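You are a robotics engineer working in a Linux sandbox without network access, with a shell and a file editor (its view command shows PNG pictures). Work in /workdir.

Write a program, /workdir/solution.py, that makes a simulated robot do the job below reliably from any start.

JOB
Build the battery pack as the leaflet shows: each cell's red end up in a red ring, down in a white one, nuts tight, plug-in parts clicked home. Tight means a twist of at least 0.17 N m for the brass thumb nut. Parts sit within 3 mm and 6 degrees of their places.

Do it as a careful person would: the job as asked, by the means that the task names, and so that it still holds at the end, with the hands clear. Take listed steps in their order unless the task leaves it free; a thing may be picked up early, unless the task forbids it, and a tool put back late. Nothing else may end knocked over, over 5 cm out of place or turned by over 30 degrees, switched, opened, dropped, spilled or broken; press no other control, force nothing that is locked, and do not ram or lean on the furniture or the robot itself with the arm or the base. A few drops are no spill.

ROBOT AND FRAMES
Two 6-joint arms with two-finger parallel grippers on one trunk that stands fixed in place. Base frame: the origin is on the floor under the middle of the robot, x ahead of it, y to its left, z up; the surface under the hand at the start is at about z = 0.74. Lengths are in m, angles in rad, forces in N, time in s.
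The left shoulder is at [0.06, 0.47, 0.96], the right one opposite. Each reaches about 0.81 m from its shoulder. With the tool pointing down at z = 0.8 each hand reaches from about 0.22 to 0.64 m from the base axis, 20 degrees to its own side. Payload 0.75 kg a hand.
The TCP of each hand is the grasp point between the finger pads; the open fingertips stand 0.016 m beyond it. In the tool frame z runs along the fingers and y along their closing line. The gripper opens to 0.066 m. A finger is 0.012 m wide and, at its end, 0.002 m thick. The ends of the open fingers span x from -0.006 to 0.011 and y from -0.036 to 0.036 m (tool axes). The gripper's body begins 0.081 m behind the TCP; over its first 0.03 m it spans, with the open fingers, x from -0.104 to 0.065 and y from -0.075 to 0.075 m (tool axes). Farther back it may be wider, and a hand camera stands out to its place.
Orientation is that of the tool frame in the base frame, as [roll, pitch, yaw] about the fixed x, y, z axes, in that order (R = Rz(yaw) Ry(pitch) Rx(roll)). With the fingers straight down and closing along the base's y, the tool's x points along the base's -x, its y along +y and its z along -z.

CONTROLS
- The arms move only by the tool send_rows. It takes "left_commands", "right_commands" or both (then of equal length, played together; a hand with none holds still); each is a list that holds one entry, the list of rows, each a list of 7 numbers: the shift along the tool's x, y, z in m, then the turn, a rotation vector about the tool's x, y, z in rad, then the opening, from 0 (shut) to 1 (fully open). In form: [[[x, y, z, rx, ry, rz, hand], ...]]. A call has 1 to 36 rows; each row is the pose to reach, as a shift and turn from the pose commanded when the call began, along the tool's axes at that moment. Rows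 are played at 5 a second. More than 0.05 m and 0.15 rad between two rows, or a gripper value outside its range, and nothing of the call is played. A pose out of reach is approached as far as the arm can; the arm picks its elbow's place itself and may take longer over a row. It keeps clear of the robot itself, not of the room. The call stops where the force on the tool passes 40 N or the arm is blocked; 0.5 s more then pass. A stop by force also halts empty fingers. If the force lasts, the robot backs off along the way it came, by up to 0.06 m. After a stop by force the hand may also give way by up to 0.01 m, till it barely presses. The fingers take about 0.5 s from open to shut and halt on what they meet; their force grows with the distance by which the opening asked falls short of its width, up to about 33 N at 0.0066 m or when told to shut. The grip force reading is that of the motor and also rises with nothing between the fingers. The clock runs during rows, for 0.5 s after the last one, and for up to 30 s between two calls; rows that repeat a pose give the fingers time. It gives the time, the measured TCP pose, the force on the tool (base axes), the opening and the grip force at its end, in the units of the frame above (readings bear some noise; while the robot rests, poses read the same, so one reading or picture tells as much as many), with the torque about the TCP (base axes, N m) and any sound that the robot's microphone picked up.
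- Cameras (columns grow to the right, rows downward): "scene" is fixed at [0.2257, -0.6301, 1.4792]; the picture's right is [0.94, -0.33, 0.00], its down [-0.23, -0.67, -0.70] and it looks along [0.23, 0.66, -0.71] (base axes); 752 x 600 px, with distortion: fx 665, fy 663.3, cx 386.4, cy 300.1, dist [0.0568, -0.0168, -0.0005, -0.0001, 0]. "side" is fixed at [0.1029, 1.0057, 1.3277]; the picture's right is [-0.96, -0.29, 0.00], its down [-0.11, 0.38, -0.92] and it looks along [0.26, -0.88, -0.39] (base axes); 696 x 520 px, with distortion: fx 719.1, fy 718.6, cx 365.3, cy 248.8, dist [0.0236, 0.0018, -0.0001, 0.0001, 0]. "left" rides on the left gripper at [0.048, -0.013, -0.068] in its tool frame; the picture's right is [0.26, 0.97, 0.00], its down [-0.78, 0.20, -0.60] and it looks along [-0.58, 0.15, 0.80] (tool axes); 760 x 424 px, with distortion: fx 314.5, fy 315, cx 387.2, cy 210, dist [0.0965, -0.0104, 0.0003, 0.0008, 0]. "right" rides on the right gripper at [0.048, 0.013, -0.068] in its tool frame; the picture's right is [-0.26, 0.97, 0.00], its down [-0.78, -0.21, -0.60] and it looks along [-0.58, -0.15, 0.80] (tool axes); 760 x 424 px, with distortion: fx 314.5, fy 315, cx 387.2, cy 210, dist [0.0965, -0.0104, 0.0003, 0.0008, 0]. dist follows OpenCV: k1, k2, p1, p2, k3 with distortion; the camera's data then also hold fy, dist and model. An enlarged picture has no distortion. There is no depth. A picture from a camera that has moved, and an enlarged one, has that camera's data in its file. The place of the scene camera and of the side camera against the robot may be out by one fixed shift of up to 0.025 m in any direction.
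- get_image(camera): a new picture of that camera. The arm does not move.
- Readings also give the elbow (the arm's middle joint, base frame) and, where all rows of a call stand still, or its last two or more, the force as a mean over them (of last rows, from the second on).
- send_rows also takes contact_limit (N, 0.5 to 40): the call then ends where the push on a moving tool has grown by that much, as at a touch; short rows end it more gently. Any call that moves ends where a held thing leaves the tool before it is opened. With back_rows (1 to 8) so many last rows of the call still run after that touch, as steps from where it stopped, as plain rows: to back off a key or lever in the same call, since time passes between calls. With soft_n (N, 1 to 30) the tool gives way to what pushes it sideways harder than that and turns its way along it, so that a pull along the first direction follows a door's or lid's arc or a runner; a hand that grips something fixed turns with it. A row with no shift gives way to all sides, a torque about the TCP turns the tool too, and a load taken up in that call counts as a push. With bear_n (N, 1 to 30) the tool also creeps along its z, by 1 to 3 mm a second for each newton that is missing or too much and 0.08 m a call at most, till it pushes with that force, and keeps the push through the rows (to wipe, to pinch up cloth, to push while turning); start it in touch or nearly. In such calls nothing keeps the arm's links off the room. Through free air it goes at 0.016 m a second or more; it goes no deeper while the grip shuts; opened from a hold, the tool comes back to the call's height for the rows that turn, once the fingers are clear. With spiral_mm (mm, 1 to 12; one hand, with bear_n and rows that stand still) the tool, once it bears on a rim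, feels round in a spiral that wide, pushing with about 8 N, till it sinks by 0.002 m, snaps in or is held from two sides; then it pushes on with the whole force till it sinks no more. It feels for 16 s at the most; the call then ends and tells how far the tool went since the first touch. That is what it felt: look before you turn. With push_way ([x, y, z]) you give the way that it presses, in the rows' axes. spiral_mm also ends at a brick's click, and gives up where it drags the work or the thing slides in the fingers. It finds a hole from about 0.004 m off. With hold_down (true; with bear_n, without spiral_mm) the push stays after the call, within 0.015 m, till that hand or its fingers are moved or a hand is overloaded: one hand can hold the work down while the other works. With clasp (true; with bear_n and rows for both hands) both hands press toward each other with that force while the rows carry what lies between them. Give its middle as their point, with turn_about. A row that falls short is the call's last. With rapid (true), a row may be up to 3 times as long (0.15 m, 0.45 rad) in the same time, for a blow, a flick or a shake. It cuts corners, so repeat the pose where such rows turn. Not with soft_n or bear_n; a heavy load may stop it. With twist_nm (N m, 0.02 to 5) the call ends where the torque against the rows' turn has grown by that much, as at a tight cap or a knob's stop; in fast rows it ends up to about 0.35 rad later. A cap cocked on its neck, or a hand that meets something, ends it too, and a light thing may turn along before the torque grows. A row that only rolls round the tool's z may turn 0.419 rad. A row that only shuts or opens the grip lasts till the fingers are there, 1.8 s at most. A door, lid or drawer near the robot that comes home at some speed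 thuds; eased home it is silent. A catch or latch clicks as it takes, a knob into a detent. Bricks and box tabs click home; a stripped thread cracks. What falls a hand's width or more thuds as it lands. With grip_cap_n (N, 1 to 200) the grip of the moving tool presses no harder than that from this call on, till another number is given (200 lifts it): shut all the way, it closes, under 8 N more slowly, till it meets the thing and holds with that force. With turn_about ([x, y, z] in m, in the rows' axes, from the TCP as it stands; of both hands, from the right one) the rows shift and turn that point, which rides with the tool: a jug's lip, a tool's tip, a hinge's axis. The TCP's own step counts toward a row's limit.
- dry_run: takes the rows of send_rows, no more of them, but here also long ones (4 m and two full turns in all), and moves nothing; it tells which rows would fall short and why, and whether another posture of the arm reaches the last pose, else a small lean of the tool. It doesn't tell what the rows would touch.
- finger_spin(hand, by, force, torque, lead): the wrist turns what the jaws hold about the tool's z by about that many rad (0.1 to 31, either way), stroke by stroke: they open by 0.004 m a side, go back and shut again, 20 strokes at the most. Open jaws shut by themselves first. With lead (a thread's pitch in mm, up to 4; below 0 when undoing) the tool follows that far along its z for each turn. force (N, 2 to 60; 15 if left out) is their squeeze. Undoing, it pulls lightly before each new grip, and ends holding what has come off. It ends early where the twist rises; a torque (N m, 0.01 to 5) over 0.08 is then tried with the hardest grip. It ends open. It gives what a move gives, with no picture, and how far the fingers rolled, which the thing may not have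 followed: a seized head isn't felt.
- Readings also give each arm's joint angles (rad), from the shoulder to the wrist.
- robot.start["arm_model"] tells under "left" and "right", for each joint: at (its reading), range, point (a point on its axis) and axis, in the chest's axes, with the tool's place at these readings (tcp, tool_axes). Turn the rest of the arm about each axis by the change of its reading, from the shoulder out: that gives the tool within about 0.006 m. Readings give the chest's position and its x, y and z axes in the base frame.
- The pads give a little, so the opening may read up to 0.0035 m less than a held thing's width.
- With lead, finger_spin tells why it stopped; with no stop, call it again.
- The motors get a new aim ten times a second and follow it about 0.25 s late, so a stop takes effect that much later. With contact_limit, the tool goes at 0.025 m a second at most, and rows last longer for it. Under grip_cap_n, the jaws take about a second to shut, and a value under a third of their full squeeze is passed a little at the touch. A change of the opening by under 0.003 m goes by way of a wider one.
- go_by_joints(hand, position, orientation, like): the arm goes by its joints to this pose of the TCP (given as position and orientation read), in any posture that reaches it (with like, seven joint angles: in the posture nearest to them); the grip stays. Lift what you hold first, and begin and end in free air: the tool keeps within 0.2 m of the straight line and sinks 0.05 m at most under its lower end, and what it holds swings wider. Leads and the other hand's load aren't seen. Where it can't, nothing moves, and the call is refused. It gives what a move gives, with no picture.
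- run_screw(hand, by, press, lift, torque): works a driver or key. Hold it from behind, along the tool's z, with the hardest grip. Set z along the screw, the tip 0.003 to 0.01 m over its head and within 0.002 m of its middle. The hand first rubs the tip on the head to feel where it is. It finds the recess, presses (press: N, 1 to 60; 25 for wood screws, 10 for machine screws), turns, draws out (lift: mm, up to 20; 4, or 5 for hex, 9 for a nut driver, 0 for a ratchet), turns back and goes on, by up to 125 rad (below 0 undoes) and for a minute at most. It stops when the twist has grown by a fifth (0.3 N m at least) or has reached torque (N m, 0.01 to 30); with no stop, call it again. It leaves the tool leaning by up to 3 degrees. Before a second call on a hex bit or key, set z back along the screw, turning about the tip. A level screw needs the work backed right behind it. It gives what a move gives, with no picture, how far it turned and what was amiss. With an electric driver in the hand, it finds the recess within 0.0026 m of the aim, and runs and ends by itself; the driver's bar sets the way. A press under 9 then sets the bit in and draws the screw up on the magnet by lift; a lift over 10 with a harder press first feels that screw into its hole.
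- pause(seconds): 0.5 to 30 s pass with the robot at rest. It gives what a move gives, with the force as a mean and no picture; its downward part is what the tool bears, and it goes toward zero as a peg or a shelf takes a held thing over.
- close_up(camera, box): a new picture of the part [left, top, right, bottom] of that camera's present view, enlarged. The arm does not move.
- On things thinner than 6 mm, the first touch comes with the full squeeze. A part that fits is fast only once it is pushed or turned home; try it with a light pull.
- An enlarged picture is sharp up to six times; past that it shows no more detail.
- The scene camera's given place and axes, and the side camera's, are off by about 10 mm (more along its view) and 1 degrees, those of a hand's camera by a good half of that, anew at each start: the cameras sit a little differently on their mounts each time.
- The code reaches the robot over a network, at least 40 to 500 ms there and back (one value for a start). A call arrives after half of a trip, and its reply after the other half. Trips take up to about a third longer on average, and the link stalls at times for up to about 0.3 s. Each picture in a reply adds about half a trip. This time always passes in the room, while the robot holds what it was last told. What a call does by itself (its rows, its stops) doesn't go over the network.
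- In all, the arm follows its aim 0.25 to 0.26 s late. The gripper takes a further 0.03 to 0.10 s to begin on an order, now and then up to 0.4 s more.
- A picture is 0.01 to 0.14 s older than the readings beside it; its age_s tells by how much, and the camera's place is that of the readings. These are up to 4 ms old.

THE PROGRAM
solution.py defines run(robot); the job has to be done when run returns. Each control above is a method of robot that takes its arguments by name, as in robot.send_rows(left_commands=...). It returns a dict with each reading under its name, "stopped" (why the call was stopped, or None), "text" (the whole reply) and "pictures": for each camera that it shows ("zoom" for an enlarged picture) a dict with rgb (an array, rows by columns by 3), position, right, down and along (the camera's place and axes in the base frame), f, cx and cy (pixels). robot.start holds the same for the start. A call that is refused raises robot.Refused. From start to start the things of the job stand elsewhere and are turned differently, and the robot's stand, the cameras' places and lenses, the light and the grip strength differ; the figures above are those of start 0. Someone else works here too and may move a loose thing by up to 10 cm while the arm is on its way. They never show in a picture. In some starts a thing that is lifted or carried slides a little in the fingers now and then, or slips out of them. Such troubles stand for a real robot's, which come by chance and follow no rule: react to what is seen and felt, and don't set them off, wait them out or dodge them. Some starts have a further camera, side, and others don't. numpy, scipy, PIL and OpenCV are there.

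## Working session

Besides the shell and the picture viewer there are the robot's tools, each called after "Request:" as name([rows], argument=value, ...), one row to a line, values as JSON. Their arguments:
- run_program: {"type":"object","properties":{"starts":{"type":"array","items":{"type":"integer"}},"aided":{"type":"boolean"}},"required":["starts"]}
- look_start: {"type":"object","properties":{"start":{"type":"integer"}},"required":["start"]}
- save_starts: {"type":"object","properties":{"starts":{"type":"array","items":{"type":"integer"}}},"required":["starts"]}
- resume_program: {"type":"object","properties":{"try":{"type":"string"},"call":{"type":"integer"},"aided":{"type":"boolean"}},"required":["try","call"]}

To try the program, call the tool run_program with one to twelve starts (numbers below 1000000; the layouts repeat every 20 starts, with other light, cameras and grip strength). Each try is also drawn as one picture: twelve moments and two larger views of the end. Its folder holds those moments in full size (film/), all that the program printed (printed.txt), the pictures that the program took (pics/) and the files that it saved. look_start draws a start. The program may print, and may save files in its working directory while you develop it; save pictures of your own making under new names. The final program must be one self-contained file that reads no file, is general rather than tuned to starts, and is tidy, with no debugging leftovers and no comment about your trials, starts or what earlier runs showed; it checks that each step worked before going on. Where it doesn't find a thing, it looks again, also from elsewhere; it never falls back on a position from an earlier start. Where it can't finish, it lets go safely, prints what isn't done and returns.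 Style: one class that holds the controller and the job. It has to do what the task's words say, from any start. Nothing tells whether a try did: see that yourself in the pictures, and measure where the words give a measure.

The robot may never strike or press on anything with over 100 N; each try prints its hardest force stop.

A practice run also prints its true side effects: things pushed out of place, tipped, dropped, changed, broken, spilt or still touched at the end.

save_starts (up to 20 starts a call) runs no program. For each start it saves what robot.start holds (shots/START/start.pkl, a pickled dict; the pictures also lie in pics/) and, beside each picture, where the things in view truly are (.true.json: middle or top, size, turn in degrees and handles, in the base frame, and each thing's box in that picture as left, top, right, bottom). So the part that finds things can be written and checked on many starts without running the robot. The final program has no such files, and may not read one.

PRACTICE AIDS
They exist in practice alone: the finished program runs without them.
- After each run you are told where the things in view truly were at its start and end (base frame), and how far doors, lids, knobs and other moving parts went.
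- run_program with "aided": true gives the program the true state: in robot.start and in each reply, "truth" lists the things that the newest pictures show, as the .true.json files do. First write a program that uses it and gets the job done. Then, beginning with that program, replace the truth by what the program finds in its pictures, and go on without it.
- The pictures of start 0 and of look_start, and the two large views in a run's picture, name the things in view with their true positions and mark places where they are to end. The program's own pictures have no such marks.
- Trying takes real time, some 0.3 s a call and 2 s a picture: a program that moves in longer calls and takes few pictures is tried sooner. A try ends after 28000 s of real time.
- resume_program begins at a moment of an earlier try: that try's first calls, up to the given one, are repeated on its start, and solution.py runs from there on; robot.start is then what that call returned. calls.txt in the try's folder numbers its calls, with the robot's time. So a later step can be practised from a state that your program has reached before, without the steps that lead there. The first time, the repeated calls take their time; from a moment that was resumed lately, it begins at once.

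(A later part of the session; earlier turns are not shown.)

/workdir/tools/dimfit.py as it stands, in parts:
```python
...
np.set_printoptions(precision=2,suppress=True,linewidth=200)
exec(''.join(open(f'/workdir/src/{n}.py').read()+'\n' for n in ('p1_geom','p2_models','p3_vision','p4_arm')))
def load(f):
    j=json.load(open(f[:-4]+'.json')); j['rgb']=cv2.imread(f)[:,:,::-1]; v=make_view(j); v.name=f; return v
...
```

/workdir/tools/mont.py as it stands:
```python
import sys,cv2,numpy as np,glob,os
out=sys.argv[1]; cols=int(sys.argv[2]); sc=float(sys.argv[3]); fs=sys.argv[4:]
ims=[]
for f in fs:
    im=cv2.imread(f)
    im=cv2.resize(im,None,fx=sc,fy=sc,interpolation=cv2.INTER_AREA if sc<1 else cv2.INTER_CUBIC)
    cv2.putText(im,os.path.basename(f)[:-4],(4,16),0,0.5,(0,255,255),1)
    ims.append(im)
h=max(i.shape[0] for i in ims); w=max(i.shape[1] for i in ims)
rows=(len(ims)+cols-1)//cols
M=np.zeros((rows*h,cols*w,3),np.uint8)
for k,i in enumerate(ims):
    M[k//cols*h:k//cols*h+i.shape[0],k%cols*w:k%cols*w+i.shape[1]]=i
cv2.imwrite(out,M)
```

View /workdir/runs/002_start13/pics/001_zoom.png

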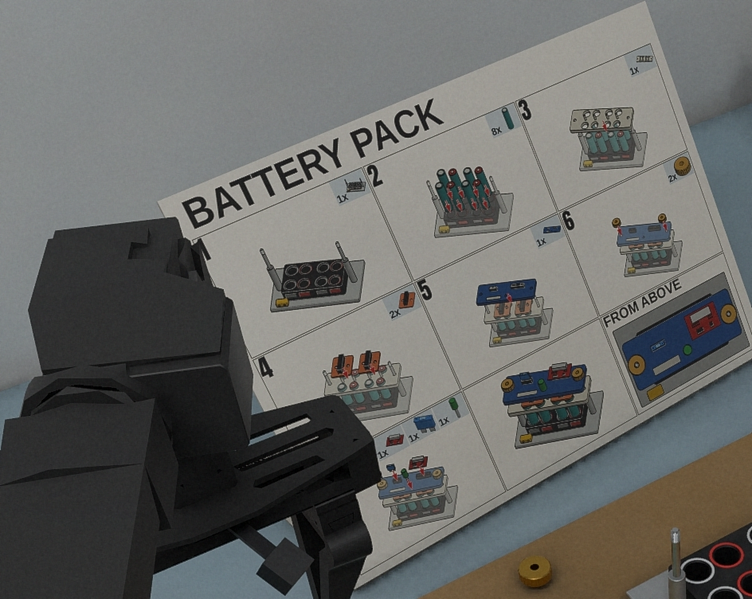

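```bash
cd /workdir; python3 tools/mont.py v/m.png 3 0.6 runs/004_start12/pics/0{04,05,06,07,08,09,10,11,12,13,15,16}_zoom.png; python3 tools/mont.py v/m2.png 2 1 runs/003_start12/pics/{002_right,007_right,009_right,013_right,018_left,021_left}.png
```

```text
(no output)
```

View /workdir/v/m.png

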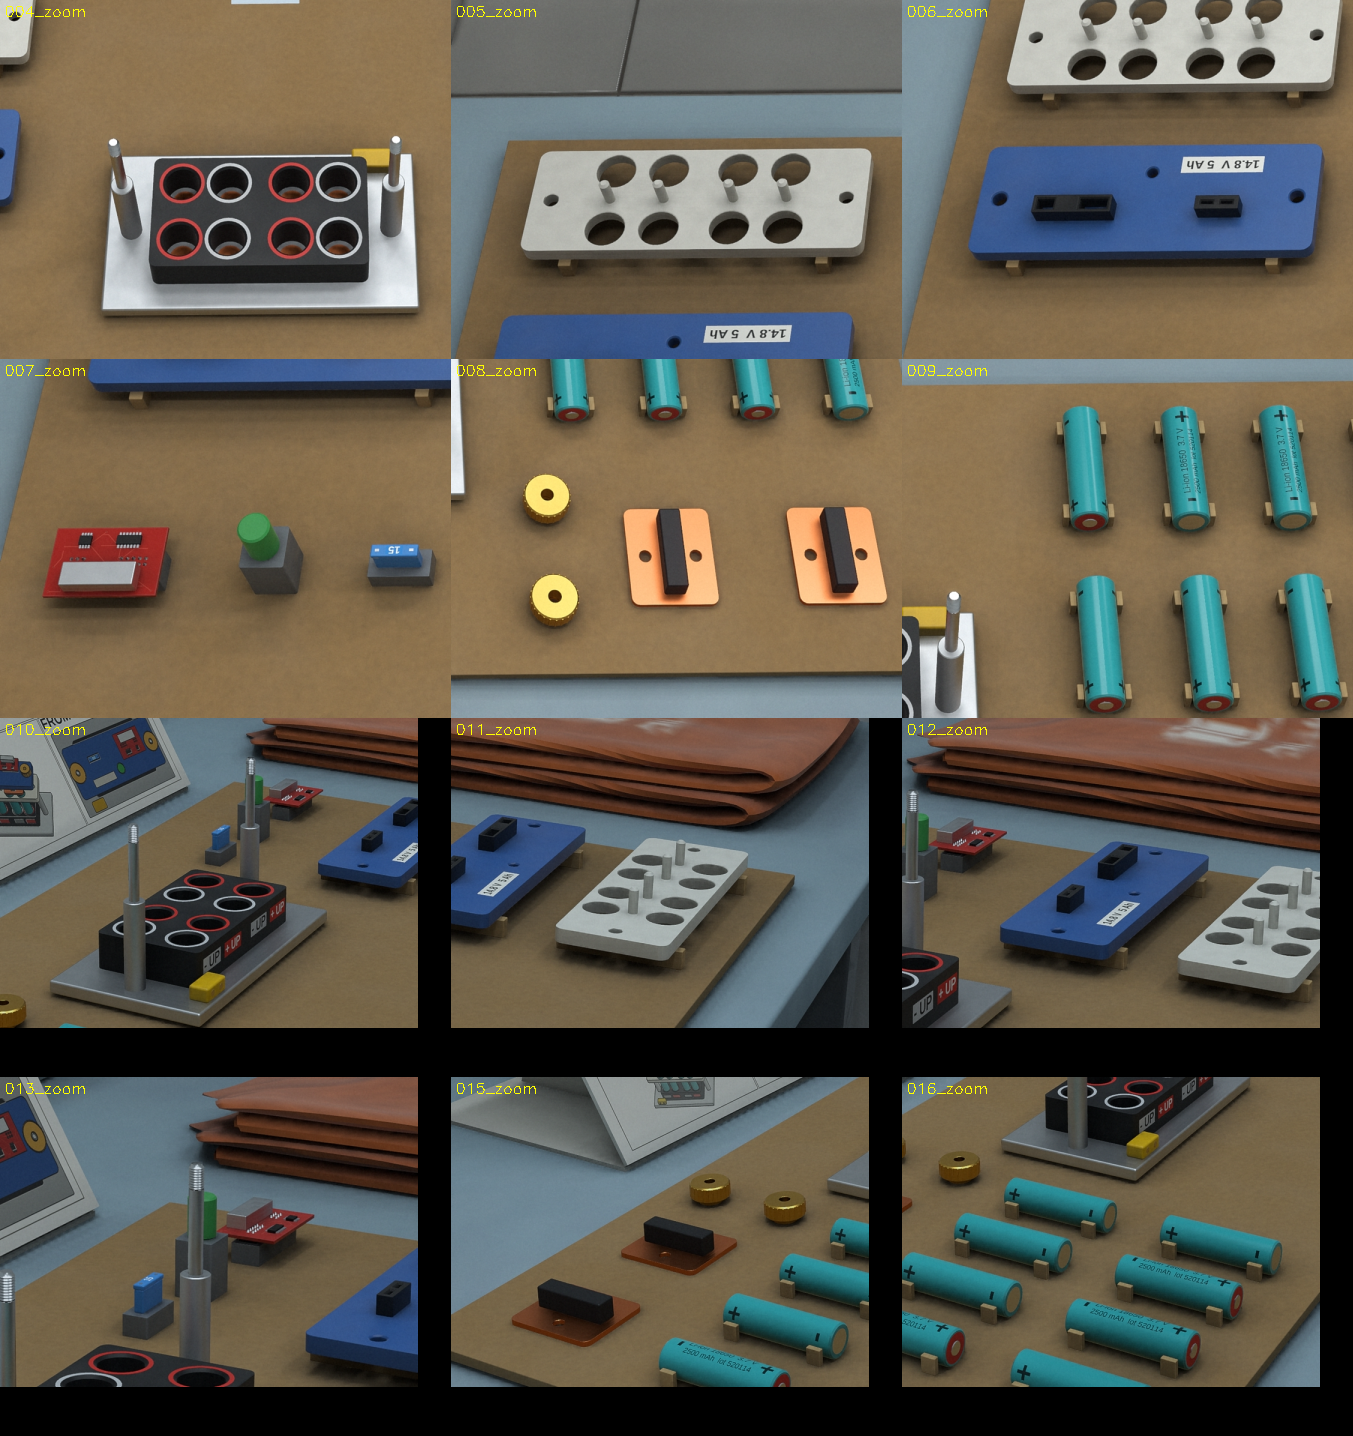

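View /workdir/v/m2.png

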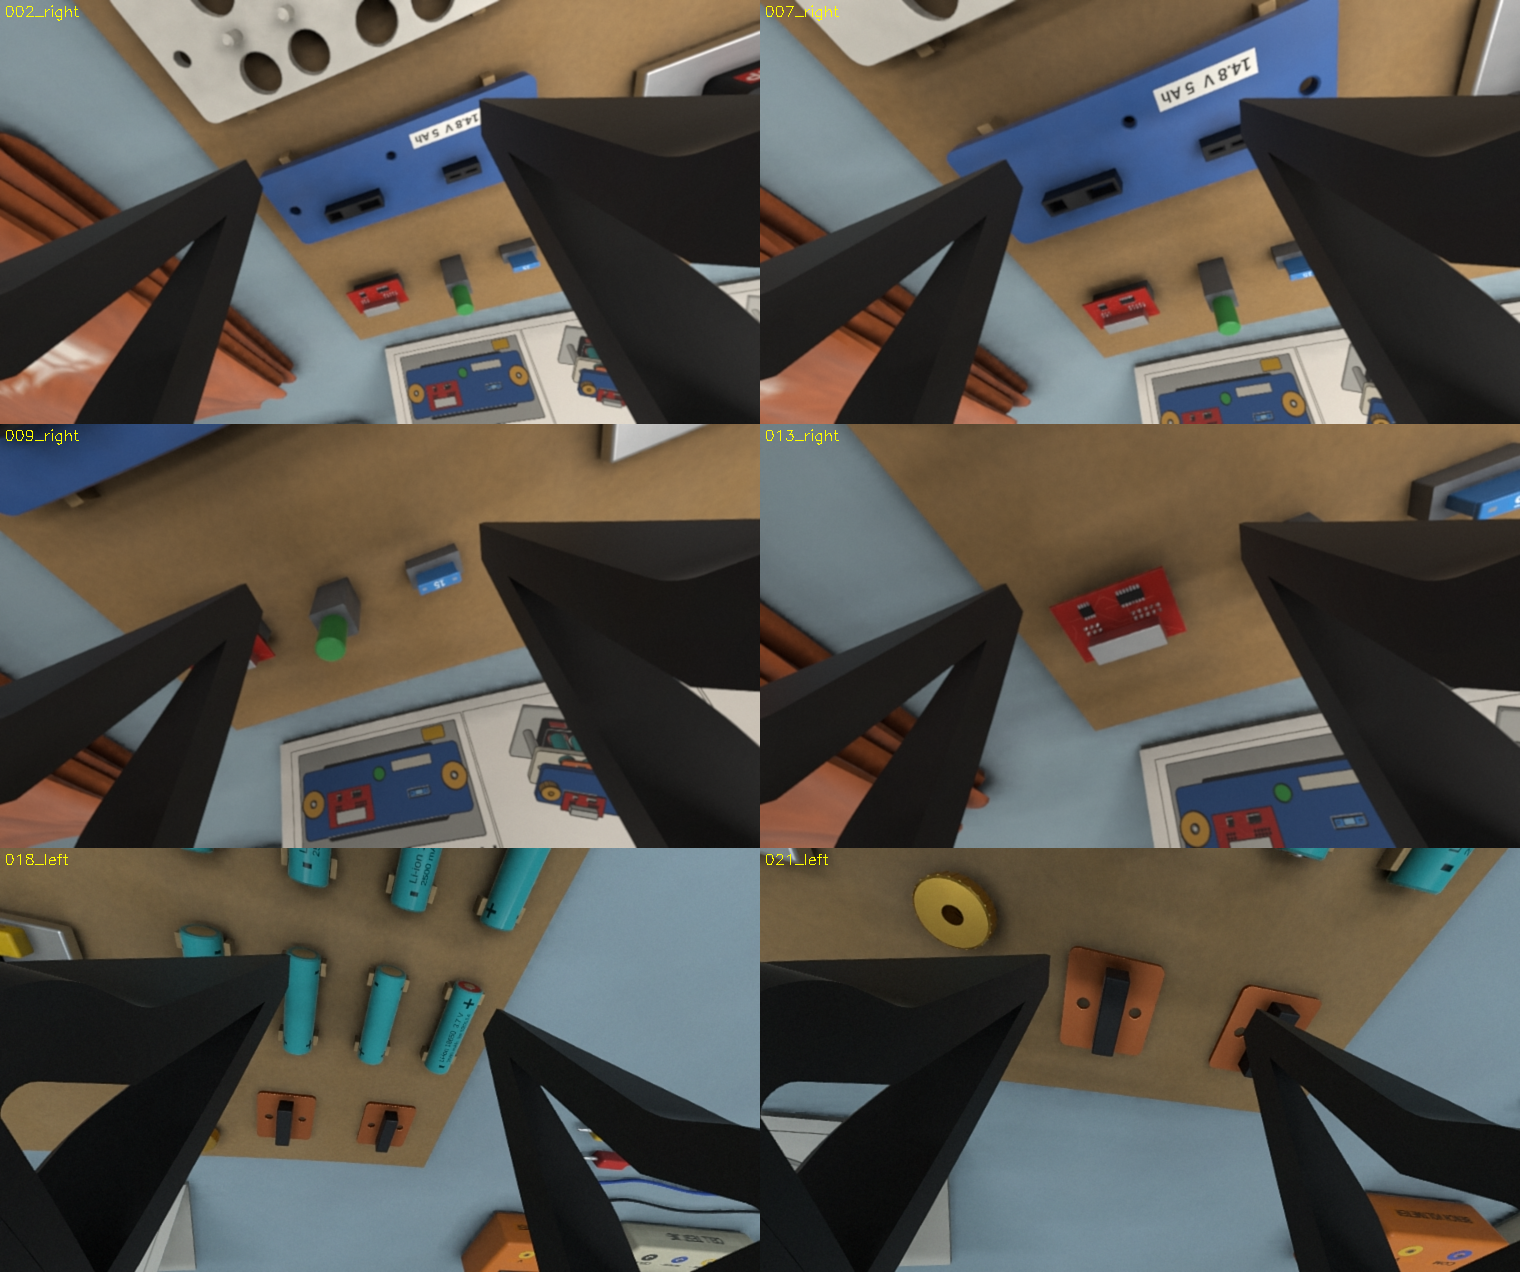

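```bash
cd /workdir; mkdir -p old && cp src/*.py old/ && sed -i "s#/workdir/src/#/workdir/old/#" tools/dimfit.py tools/dev.py
cat > src/p1_geom.py <<'EOF'
from types import SimpleNamespace as Record

import cv2
import numpy as np
from scipy.spatial.transform import Rotation

MM = 0.001
DEG = np.pi / 180
EX, EY, EZ = np.eye(3)


# ---------------------------------------------------------------------------- rigid motions

def turn(vector):
    return cv2.Rodrigues(np.array(vector, float))[0]


def turn_vector(matrix):
    return Rotation.from_matrix(matrix[:3, :3]).as_rotvec()


def squared(axes):
    """The rotation nearest to three rounded axes."""
    left, _, right = np.linalg.svd(np.array(axes, float).T)
    return left @ right


def frame(position=(0, 0, 0), axes=None):
    pose = np.eye(4)
    pose[:3, 3] = position
    if axes is not None:
        pose[:3, :3] = axes
    return pose


def upright(position, yaw):
    return frame(position, turn(yaw * EZ))


def raised(pose, height):
    return frame(height * EZ) @ pose


def inverse(pose):
    return frame(-pose[:3, :3].T @ pose[:3, 3], pose[:3, :3].T)


def place(pose, points):
    return np.asarray(points, float) @ pose[:3, :3].T + pose[:3, 3]


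def length(vector):
    return np.linalg.norm(vector, axis=-1)


def unit(vector):
    return vector / np.maximum(length(vector), 1e-12)[..., None]


def bearing(vector):
    return np.arctan2(vector[1], vector[0])


def wrapped(angle):
    return (angle + np.pi) % (2 * np.pi) - np.pi


def motion(step, pivot):
    """The motion that turns by step[3:] about the pivot and shifts by step[:3]."""
    axes = turn(step[3:])
    return frame(pivot - axes @ pivot + step[:3], axes)


def steps(change, pivot):
    """The six numbers from which motion() makes this change."""
    return np.r_[place(change, pivot) - pivot, turn_vector(change)]


def offset(start, end):
    """The shift and the turn, in base axes, that lead from one pose to another."""
    return steps(end @ inverse(start), start[:3, 3])


def leeway(shifts, turns, axes=np.eye(3)):
    """The covariance of a motion with these deviations (mm, degrees) along and about the axes."""
    scaled = np.kron(np.eye(2), axes) * np.r_[np.ones(3) * shifts * MM, np.ones(3) * turns * DEG]
    return scaled @ scaled.T
EOF
cat > src/p4_arm.py <<'EOF'
# ---------------------------------------------------------------------------- arms and hands
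# An arm's six angles are the waist's bearing, the dips of shoulder and elbow, the forearm's roll, the
# wrist's dip and its roll. A hand's frame has the tool's axes and lies midway between the fingertips.

FLANGE = np.array([[0, 0, 1], [0, 1, 0], [-1, 0, 0]], float)
TIPS = frame(MM * np.array([3, 0, 16]))
SPAN = 66 * MM
ERROR_SIZES = np.r_[DEG * np.array([2, 2, 2, 3, 3, 5]), [8 * MM] * 3, [1.5 * DEG] * 3, [2 * MM] * 3, [0.6 * DEG] * 3]


def pointing(position, yaw, tilt):
    """A hand that points down, leans towards the bearing yaw and closes across that bearing."""
    return frame(position, turn(yaw * EZ) @ turn((np.pi - tilt) * EY))


def make_chain(description, chest):
    """An arm's shoulder, link lengths and joint limits, from the robot's description of it."""
    at, limits, points, axes = (np.array(description[key], float)[[0, 1, 3, 4, 5, 6]]
                                for key in ("at", "range", "point", "axis"))
    tool = frame(description["tcp"], squared(description["tool_axes"]))
    chain = Record(shoulder=place(chest, points[1]), limits=None,
                   links=length(np.diff([points[1], points[2], points[4], tool[:3, 3]], axis=0)))
    angles = joint_angles(chain, chest @ tool)
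    signs = np.sign([axis @ turn_vector(forward(chain, angles + nudge) @ inverse(forward(chain, angles)))
                     for axis, nudge in zip(axes @ chest[:3, :3].T, 0.01 * np.eye(6))])
    chain.limits = np.sort(angles + signs * (limits.T - at), axis=0)
    return chain


def forward(chain, angles):
    upper = turn(angles[0] * EZ) @ turn(angles[1] * EY)
    fore = upper @ turn(angles[2] * EY)
    hand = fore @ turn(angles[3] * EX) @ turn(angles[4] * EY) @ turn(angles[5] * EX)
    return frame(chain.shoulder + chain.links @ [upper[:, 0], fore[:, 0], hand[:, 0]], hand @ FLANGE)


def joint_angles(chain, tool):
    """The angles, elbow up, that bring the tool to this pose or as near as the stretched arm gets."""
    upper, fore, hand = chain.links
    wrist = tool[:3, 3] - hand * tool[:3, 2] - chain.shoulder
    bend = np.arccos(np.clip((wrist @ wrist - upper ** 2 - fore ** 2) / (2 * upper * fore), -1, 1))
    dip = np.arctan2(-wrist[2], length(wrist[:2])) - np.arctan2(fore * np.sin(bend), upper + fore * np.cos(bend))
    rest = (turn(bearing(wrist) * EZ) @ turn((dip + bend) * EY)).T @ tool[:3, :3] @ FLANGE.T
    return np.array([bearing(wrist), dip, bend, np.arctan2(rest[1, 0], -rest[2, 0]),
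                     np.arccos(np.clip(rest[0, 0], -1, 1)), np.arctan2(rest[0, 1], rest[0, 2])])


def ease(chain, angles):
    """How far (rad) the angles keep from the joints' limits, a stretched elbow and a straight wrist."""
    return min((angles - chain.limits[0]).min(), (chain.limits[1] - angles).min(),
               angles[2] - 0.3, angles[4] - 0.35, 1.9 - abs(angles[3]))


def error_frames(chain, errors):
    """The displacements of an arm's foot and of its hand that are part of its eighteen errors."""
    return motion(errors[6:12], chain.shoulder), motion(errors[12:], np.zeros(3)) @ TIPS


def hand_pose(chain, errors, angles):
    foot, hand = error_frames(chain, errors)
    return foot @ forward(chain, angles + errors[:6]) @ hand


def hand_angles(chain, errors, pose):
    foot, hand = error_frames(chain, errors)
    return joint_angles(chain, inverse(foot) @ pose @ inverse(hand)) - errors[:6]


def box_points(low, high, spacing):
    """Points on the faces of a box."""
    grid = np.stack(np.meshgrid(*(np.linspace(a, b, 2 + int((b - a) / spacing)) for a, b in zip(low, high))), -1)
    grid = grid.reshape(-1, 3)
    return grid[((grid == low) | (grid == high)).any(1)]


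# One finger in mm, with y counted outwards from its pad.
FINGER = np.concatenate([box_points((-5 + 0.362 * z, -0.1 * z, z), (5 - 0.2 * z, 2.2 - 0.44 * z, z), 3 - 0.15 * z)
                         for z in (0, -2, -4, -7, -10, -14, -18, -23, -30, -38, -48, -60)])
KNUCKLE = np.array([(15.9 + 10.5 * np.cos(angle), y, -69.6 + 10.5 * np.sin(angle))
                    for angle in np.arange(12) * np.pi / 6 for y in (6, 29.5)])
FINGER_EDGES = (((4.96, 0.07, 0), (-4.96, 0.07, 0), (0, 0, -16), 6),
                ((-4.96, 0.07, 0), (-23.06, 5.1, -50), (0, 3, -16), 20),
                ((4.96, 2.2, 0), (10.96, 15.4, -30), (0, 0, -16), 14))
PALM = MM * np.r_[box_points((-107, -75, -127), (62, 75, -97), 20), box_points((25, -30, -97), (62, 30, -78), 15)]


def on_finger(points, side, width):
    return (MM * np.array(points, float) + width / 2 * EY) * (1, side, 1)


def hand_points(width):
    return np.concatenate([PALM] + [on_finger(points, side, width) for points in (FINGER, KNUCKLE) for side in (1, -1)])
EOF
python3 - <<'EOF'
import pickle,time
exec(open('/workdir/src/p1_geom.py').read()); exec(open('/workdir/src/p4_arm.py').read())
np.set_printoptions(precision=3,suppress=True,linewidth=200)
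s=pickle.load(open('/workdir/shots/0/start.pkl','rb'))
for h in('left','right'):
    ch=make_chain(s['arm_model'][h],frame(s['chest position'],squared(s['chest axes'])))
    T=frame(s[h+'_position'],Rotation.from_euler('xyz',s[h+'_orientation']).as_matrix())
    q=joint_angles(ch,T); print(ch,q,s[h+'_joint angles'],offset(T,forward(ch,q)))
t=time.time()
for i in range(1000): hand_angles(ch,np.zeros(18),T)
print(time.time()-t, len(hand_points(.02)), pointing([0,0,0],0,0.3))
for st in range(0,20,3):
    s=pickle.load(open(f'/workdir/shots/{st}/start.pkl','rb')); print(s['left_position'],s['left_orientation'],s['right_position'],s['right_orientation'])
EOF
cat runs/003_start12/pics/010_zoom.json runs/003_start12/pics/009_right.json; python3 -c "
import cv2;print(cv2.imread('/workdir/runs/003_start12/pics/010_zoom.png').shape)"
```

```text
namespace(shoulder=array([0.06, 0.47, 0.96]), limits=array([[-3.054, -3.19 , -0.161, -3.054, -1.833, -3.055],
       [ 3.054, -0.153,  2.911,  3.055,  2.198,  3.053]]), links=array([0.306, 0.3  , 0.2  ])) [-0.866 -1.331  1.224  0.001  1.694 -0.864] [0.866, 0.044, 0.0, 1.419, 0.0, 1.695, 0.862] [-0. -0.  0.  0.  0. -0.]
namespace(shoulder=array([ 0.06, -0.47,  0.96]), limits=array([[-3.054, -3.19 , -0.161, -3.055, -1.833, -3.054],
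       [ 3.054, -0.153,  2.911,  3.054,  2.199,  3.055]]), links=array([0.306, 0.3  , 0.2  ])) [ 0.957 -0.843  0.709  0.     1.721  0.95 ] [0.956, 0.532, 0.0, 0.904, 0.002, 1.723, 0.949] [ 0. -0.  0. -0.  0.  0.]
0.1335618495941162 986 [[-0.955  0.     0.296  0.   ]
 [ 0.     1.     0.     0.   ]
 [-0.296  0.    -0.955  0.   ]
 [ 0.     0.     0.     1.   ]]
[0.2984, 0.1901, 1.0894] [3.129, -0.01, 3.14] [0.3466, -0.0633, 1.0286] [-3.128, -0.01, -3.135]
[0.3379, 0.2468, 1.0927] [3.131, -0.01, 3.141] [0.3438, -0.0781, 1.029] [-3.126, -0.009, -3.136]
[0.3388, 0.2444, 1.0349] [3.133, -0.011, 3.14] [0.2735, -0.0912, 1.0575] [-3.128, -0.007, -3.137]
[0.3702, 0.192, 1.0331] [3.133, -0.012, 3.138] [0.3346, -0.1112, 1.0418] [-3.128, -0.009, -3.137]
[0.4542, 0.3131, 1.0186] [3.136, -0.012, 3.14] [0.3307, -0.1214, 1.0273] [-3.129, -0.009, -3.138]
[0.393, 0.2974, 1.0183] [3.134, -0.014, 3.14] [0.3432, -0.0774, 0.9668] [-3.13, -0.009, -3.135]
[0.3413, 0.2405, 1.0367] [3.133, -0.01, 3.138] [0.3409, -0.0877, 0.9665] [-3.13, -0.01, -3.136]
{"position": [0.4886, -0.221, 0.8976], "right": [0.2537, 0.9673, 0.0009], "down": [0.779, -0.2049, 0.5926], "along": [0.5734, -0.1496, -0.8055], "f": 967.6, "cx": 342.3, "cy": 451.6, "age_s": 0.023}{"position": [0.4886, -0.221, 0.8976], "right": [0.2537, 0.9673, 0.0008], "down": [0.7791, -0.2048, 0.5925], "along": [0.5734, -0.1497, -0.8056], "f": 314.5, "cx": 387.2, "cy": 210.0, "fy": 315.0, "dist": [0.0965, -0.0104, 0.0003, 0.0008, 0], "model": "radial", "age_s": 0.038}(422, 760, 3)
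```

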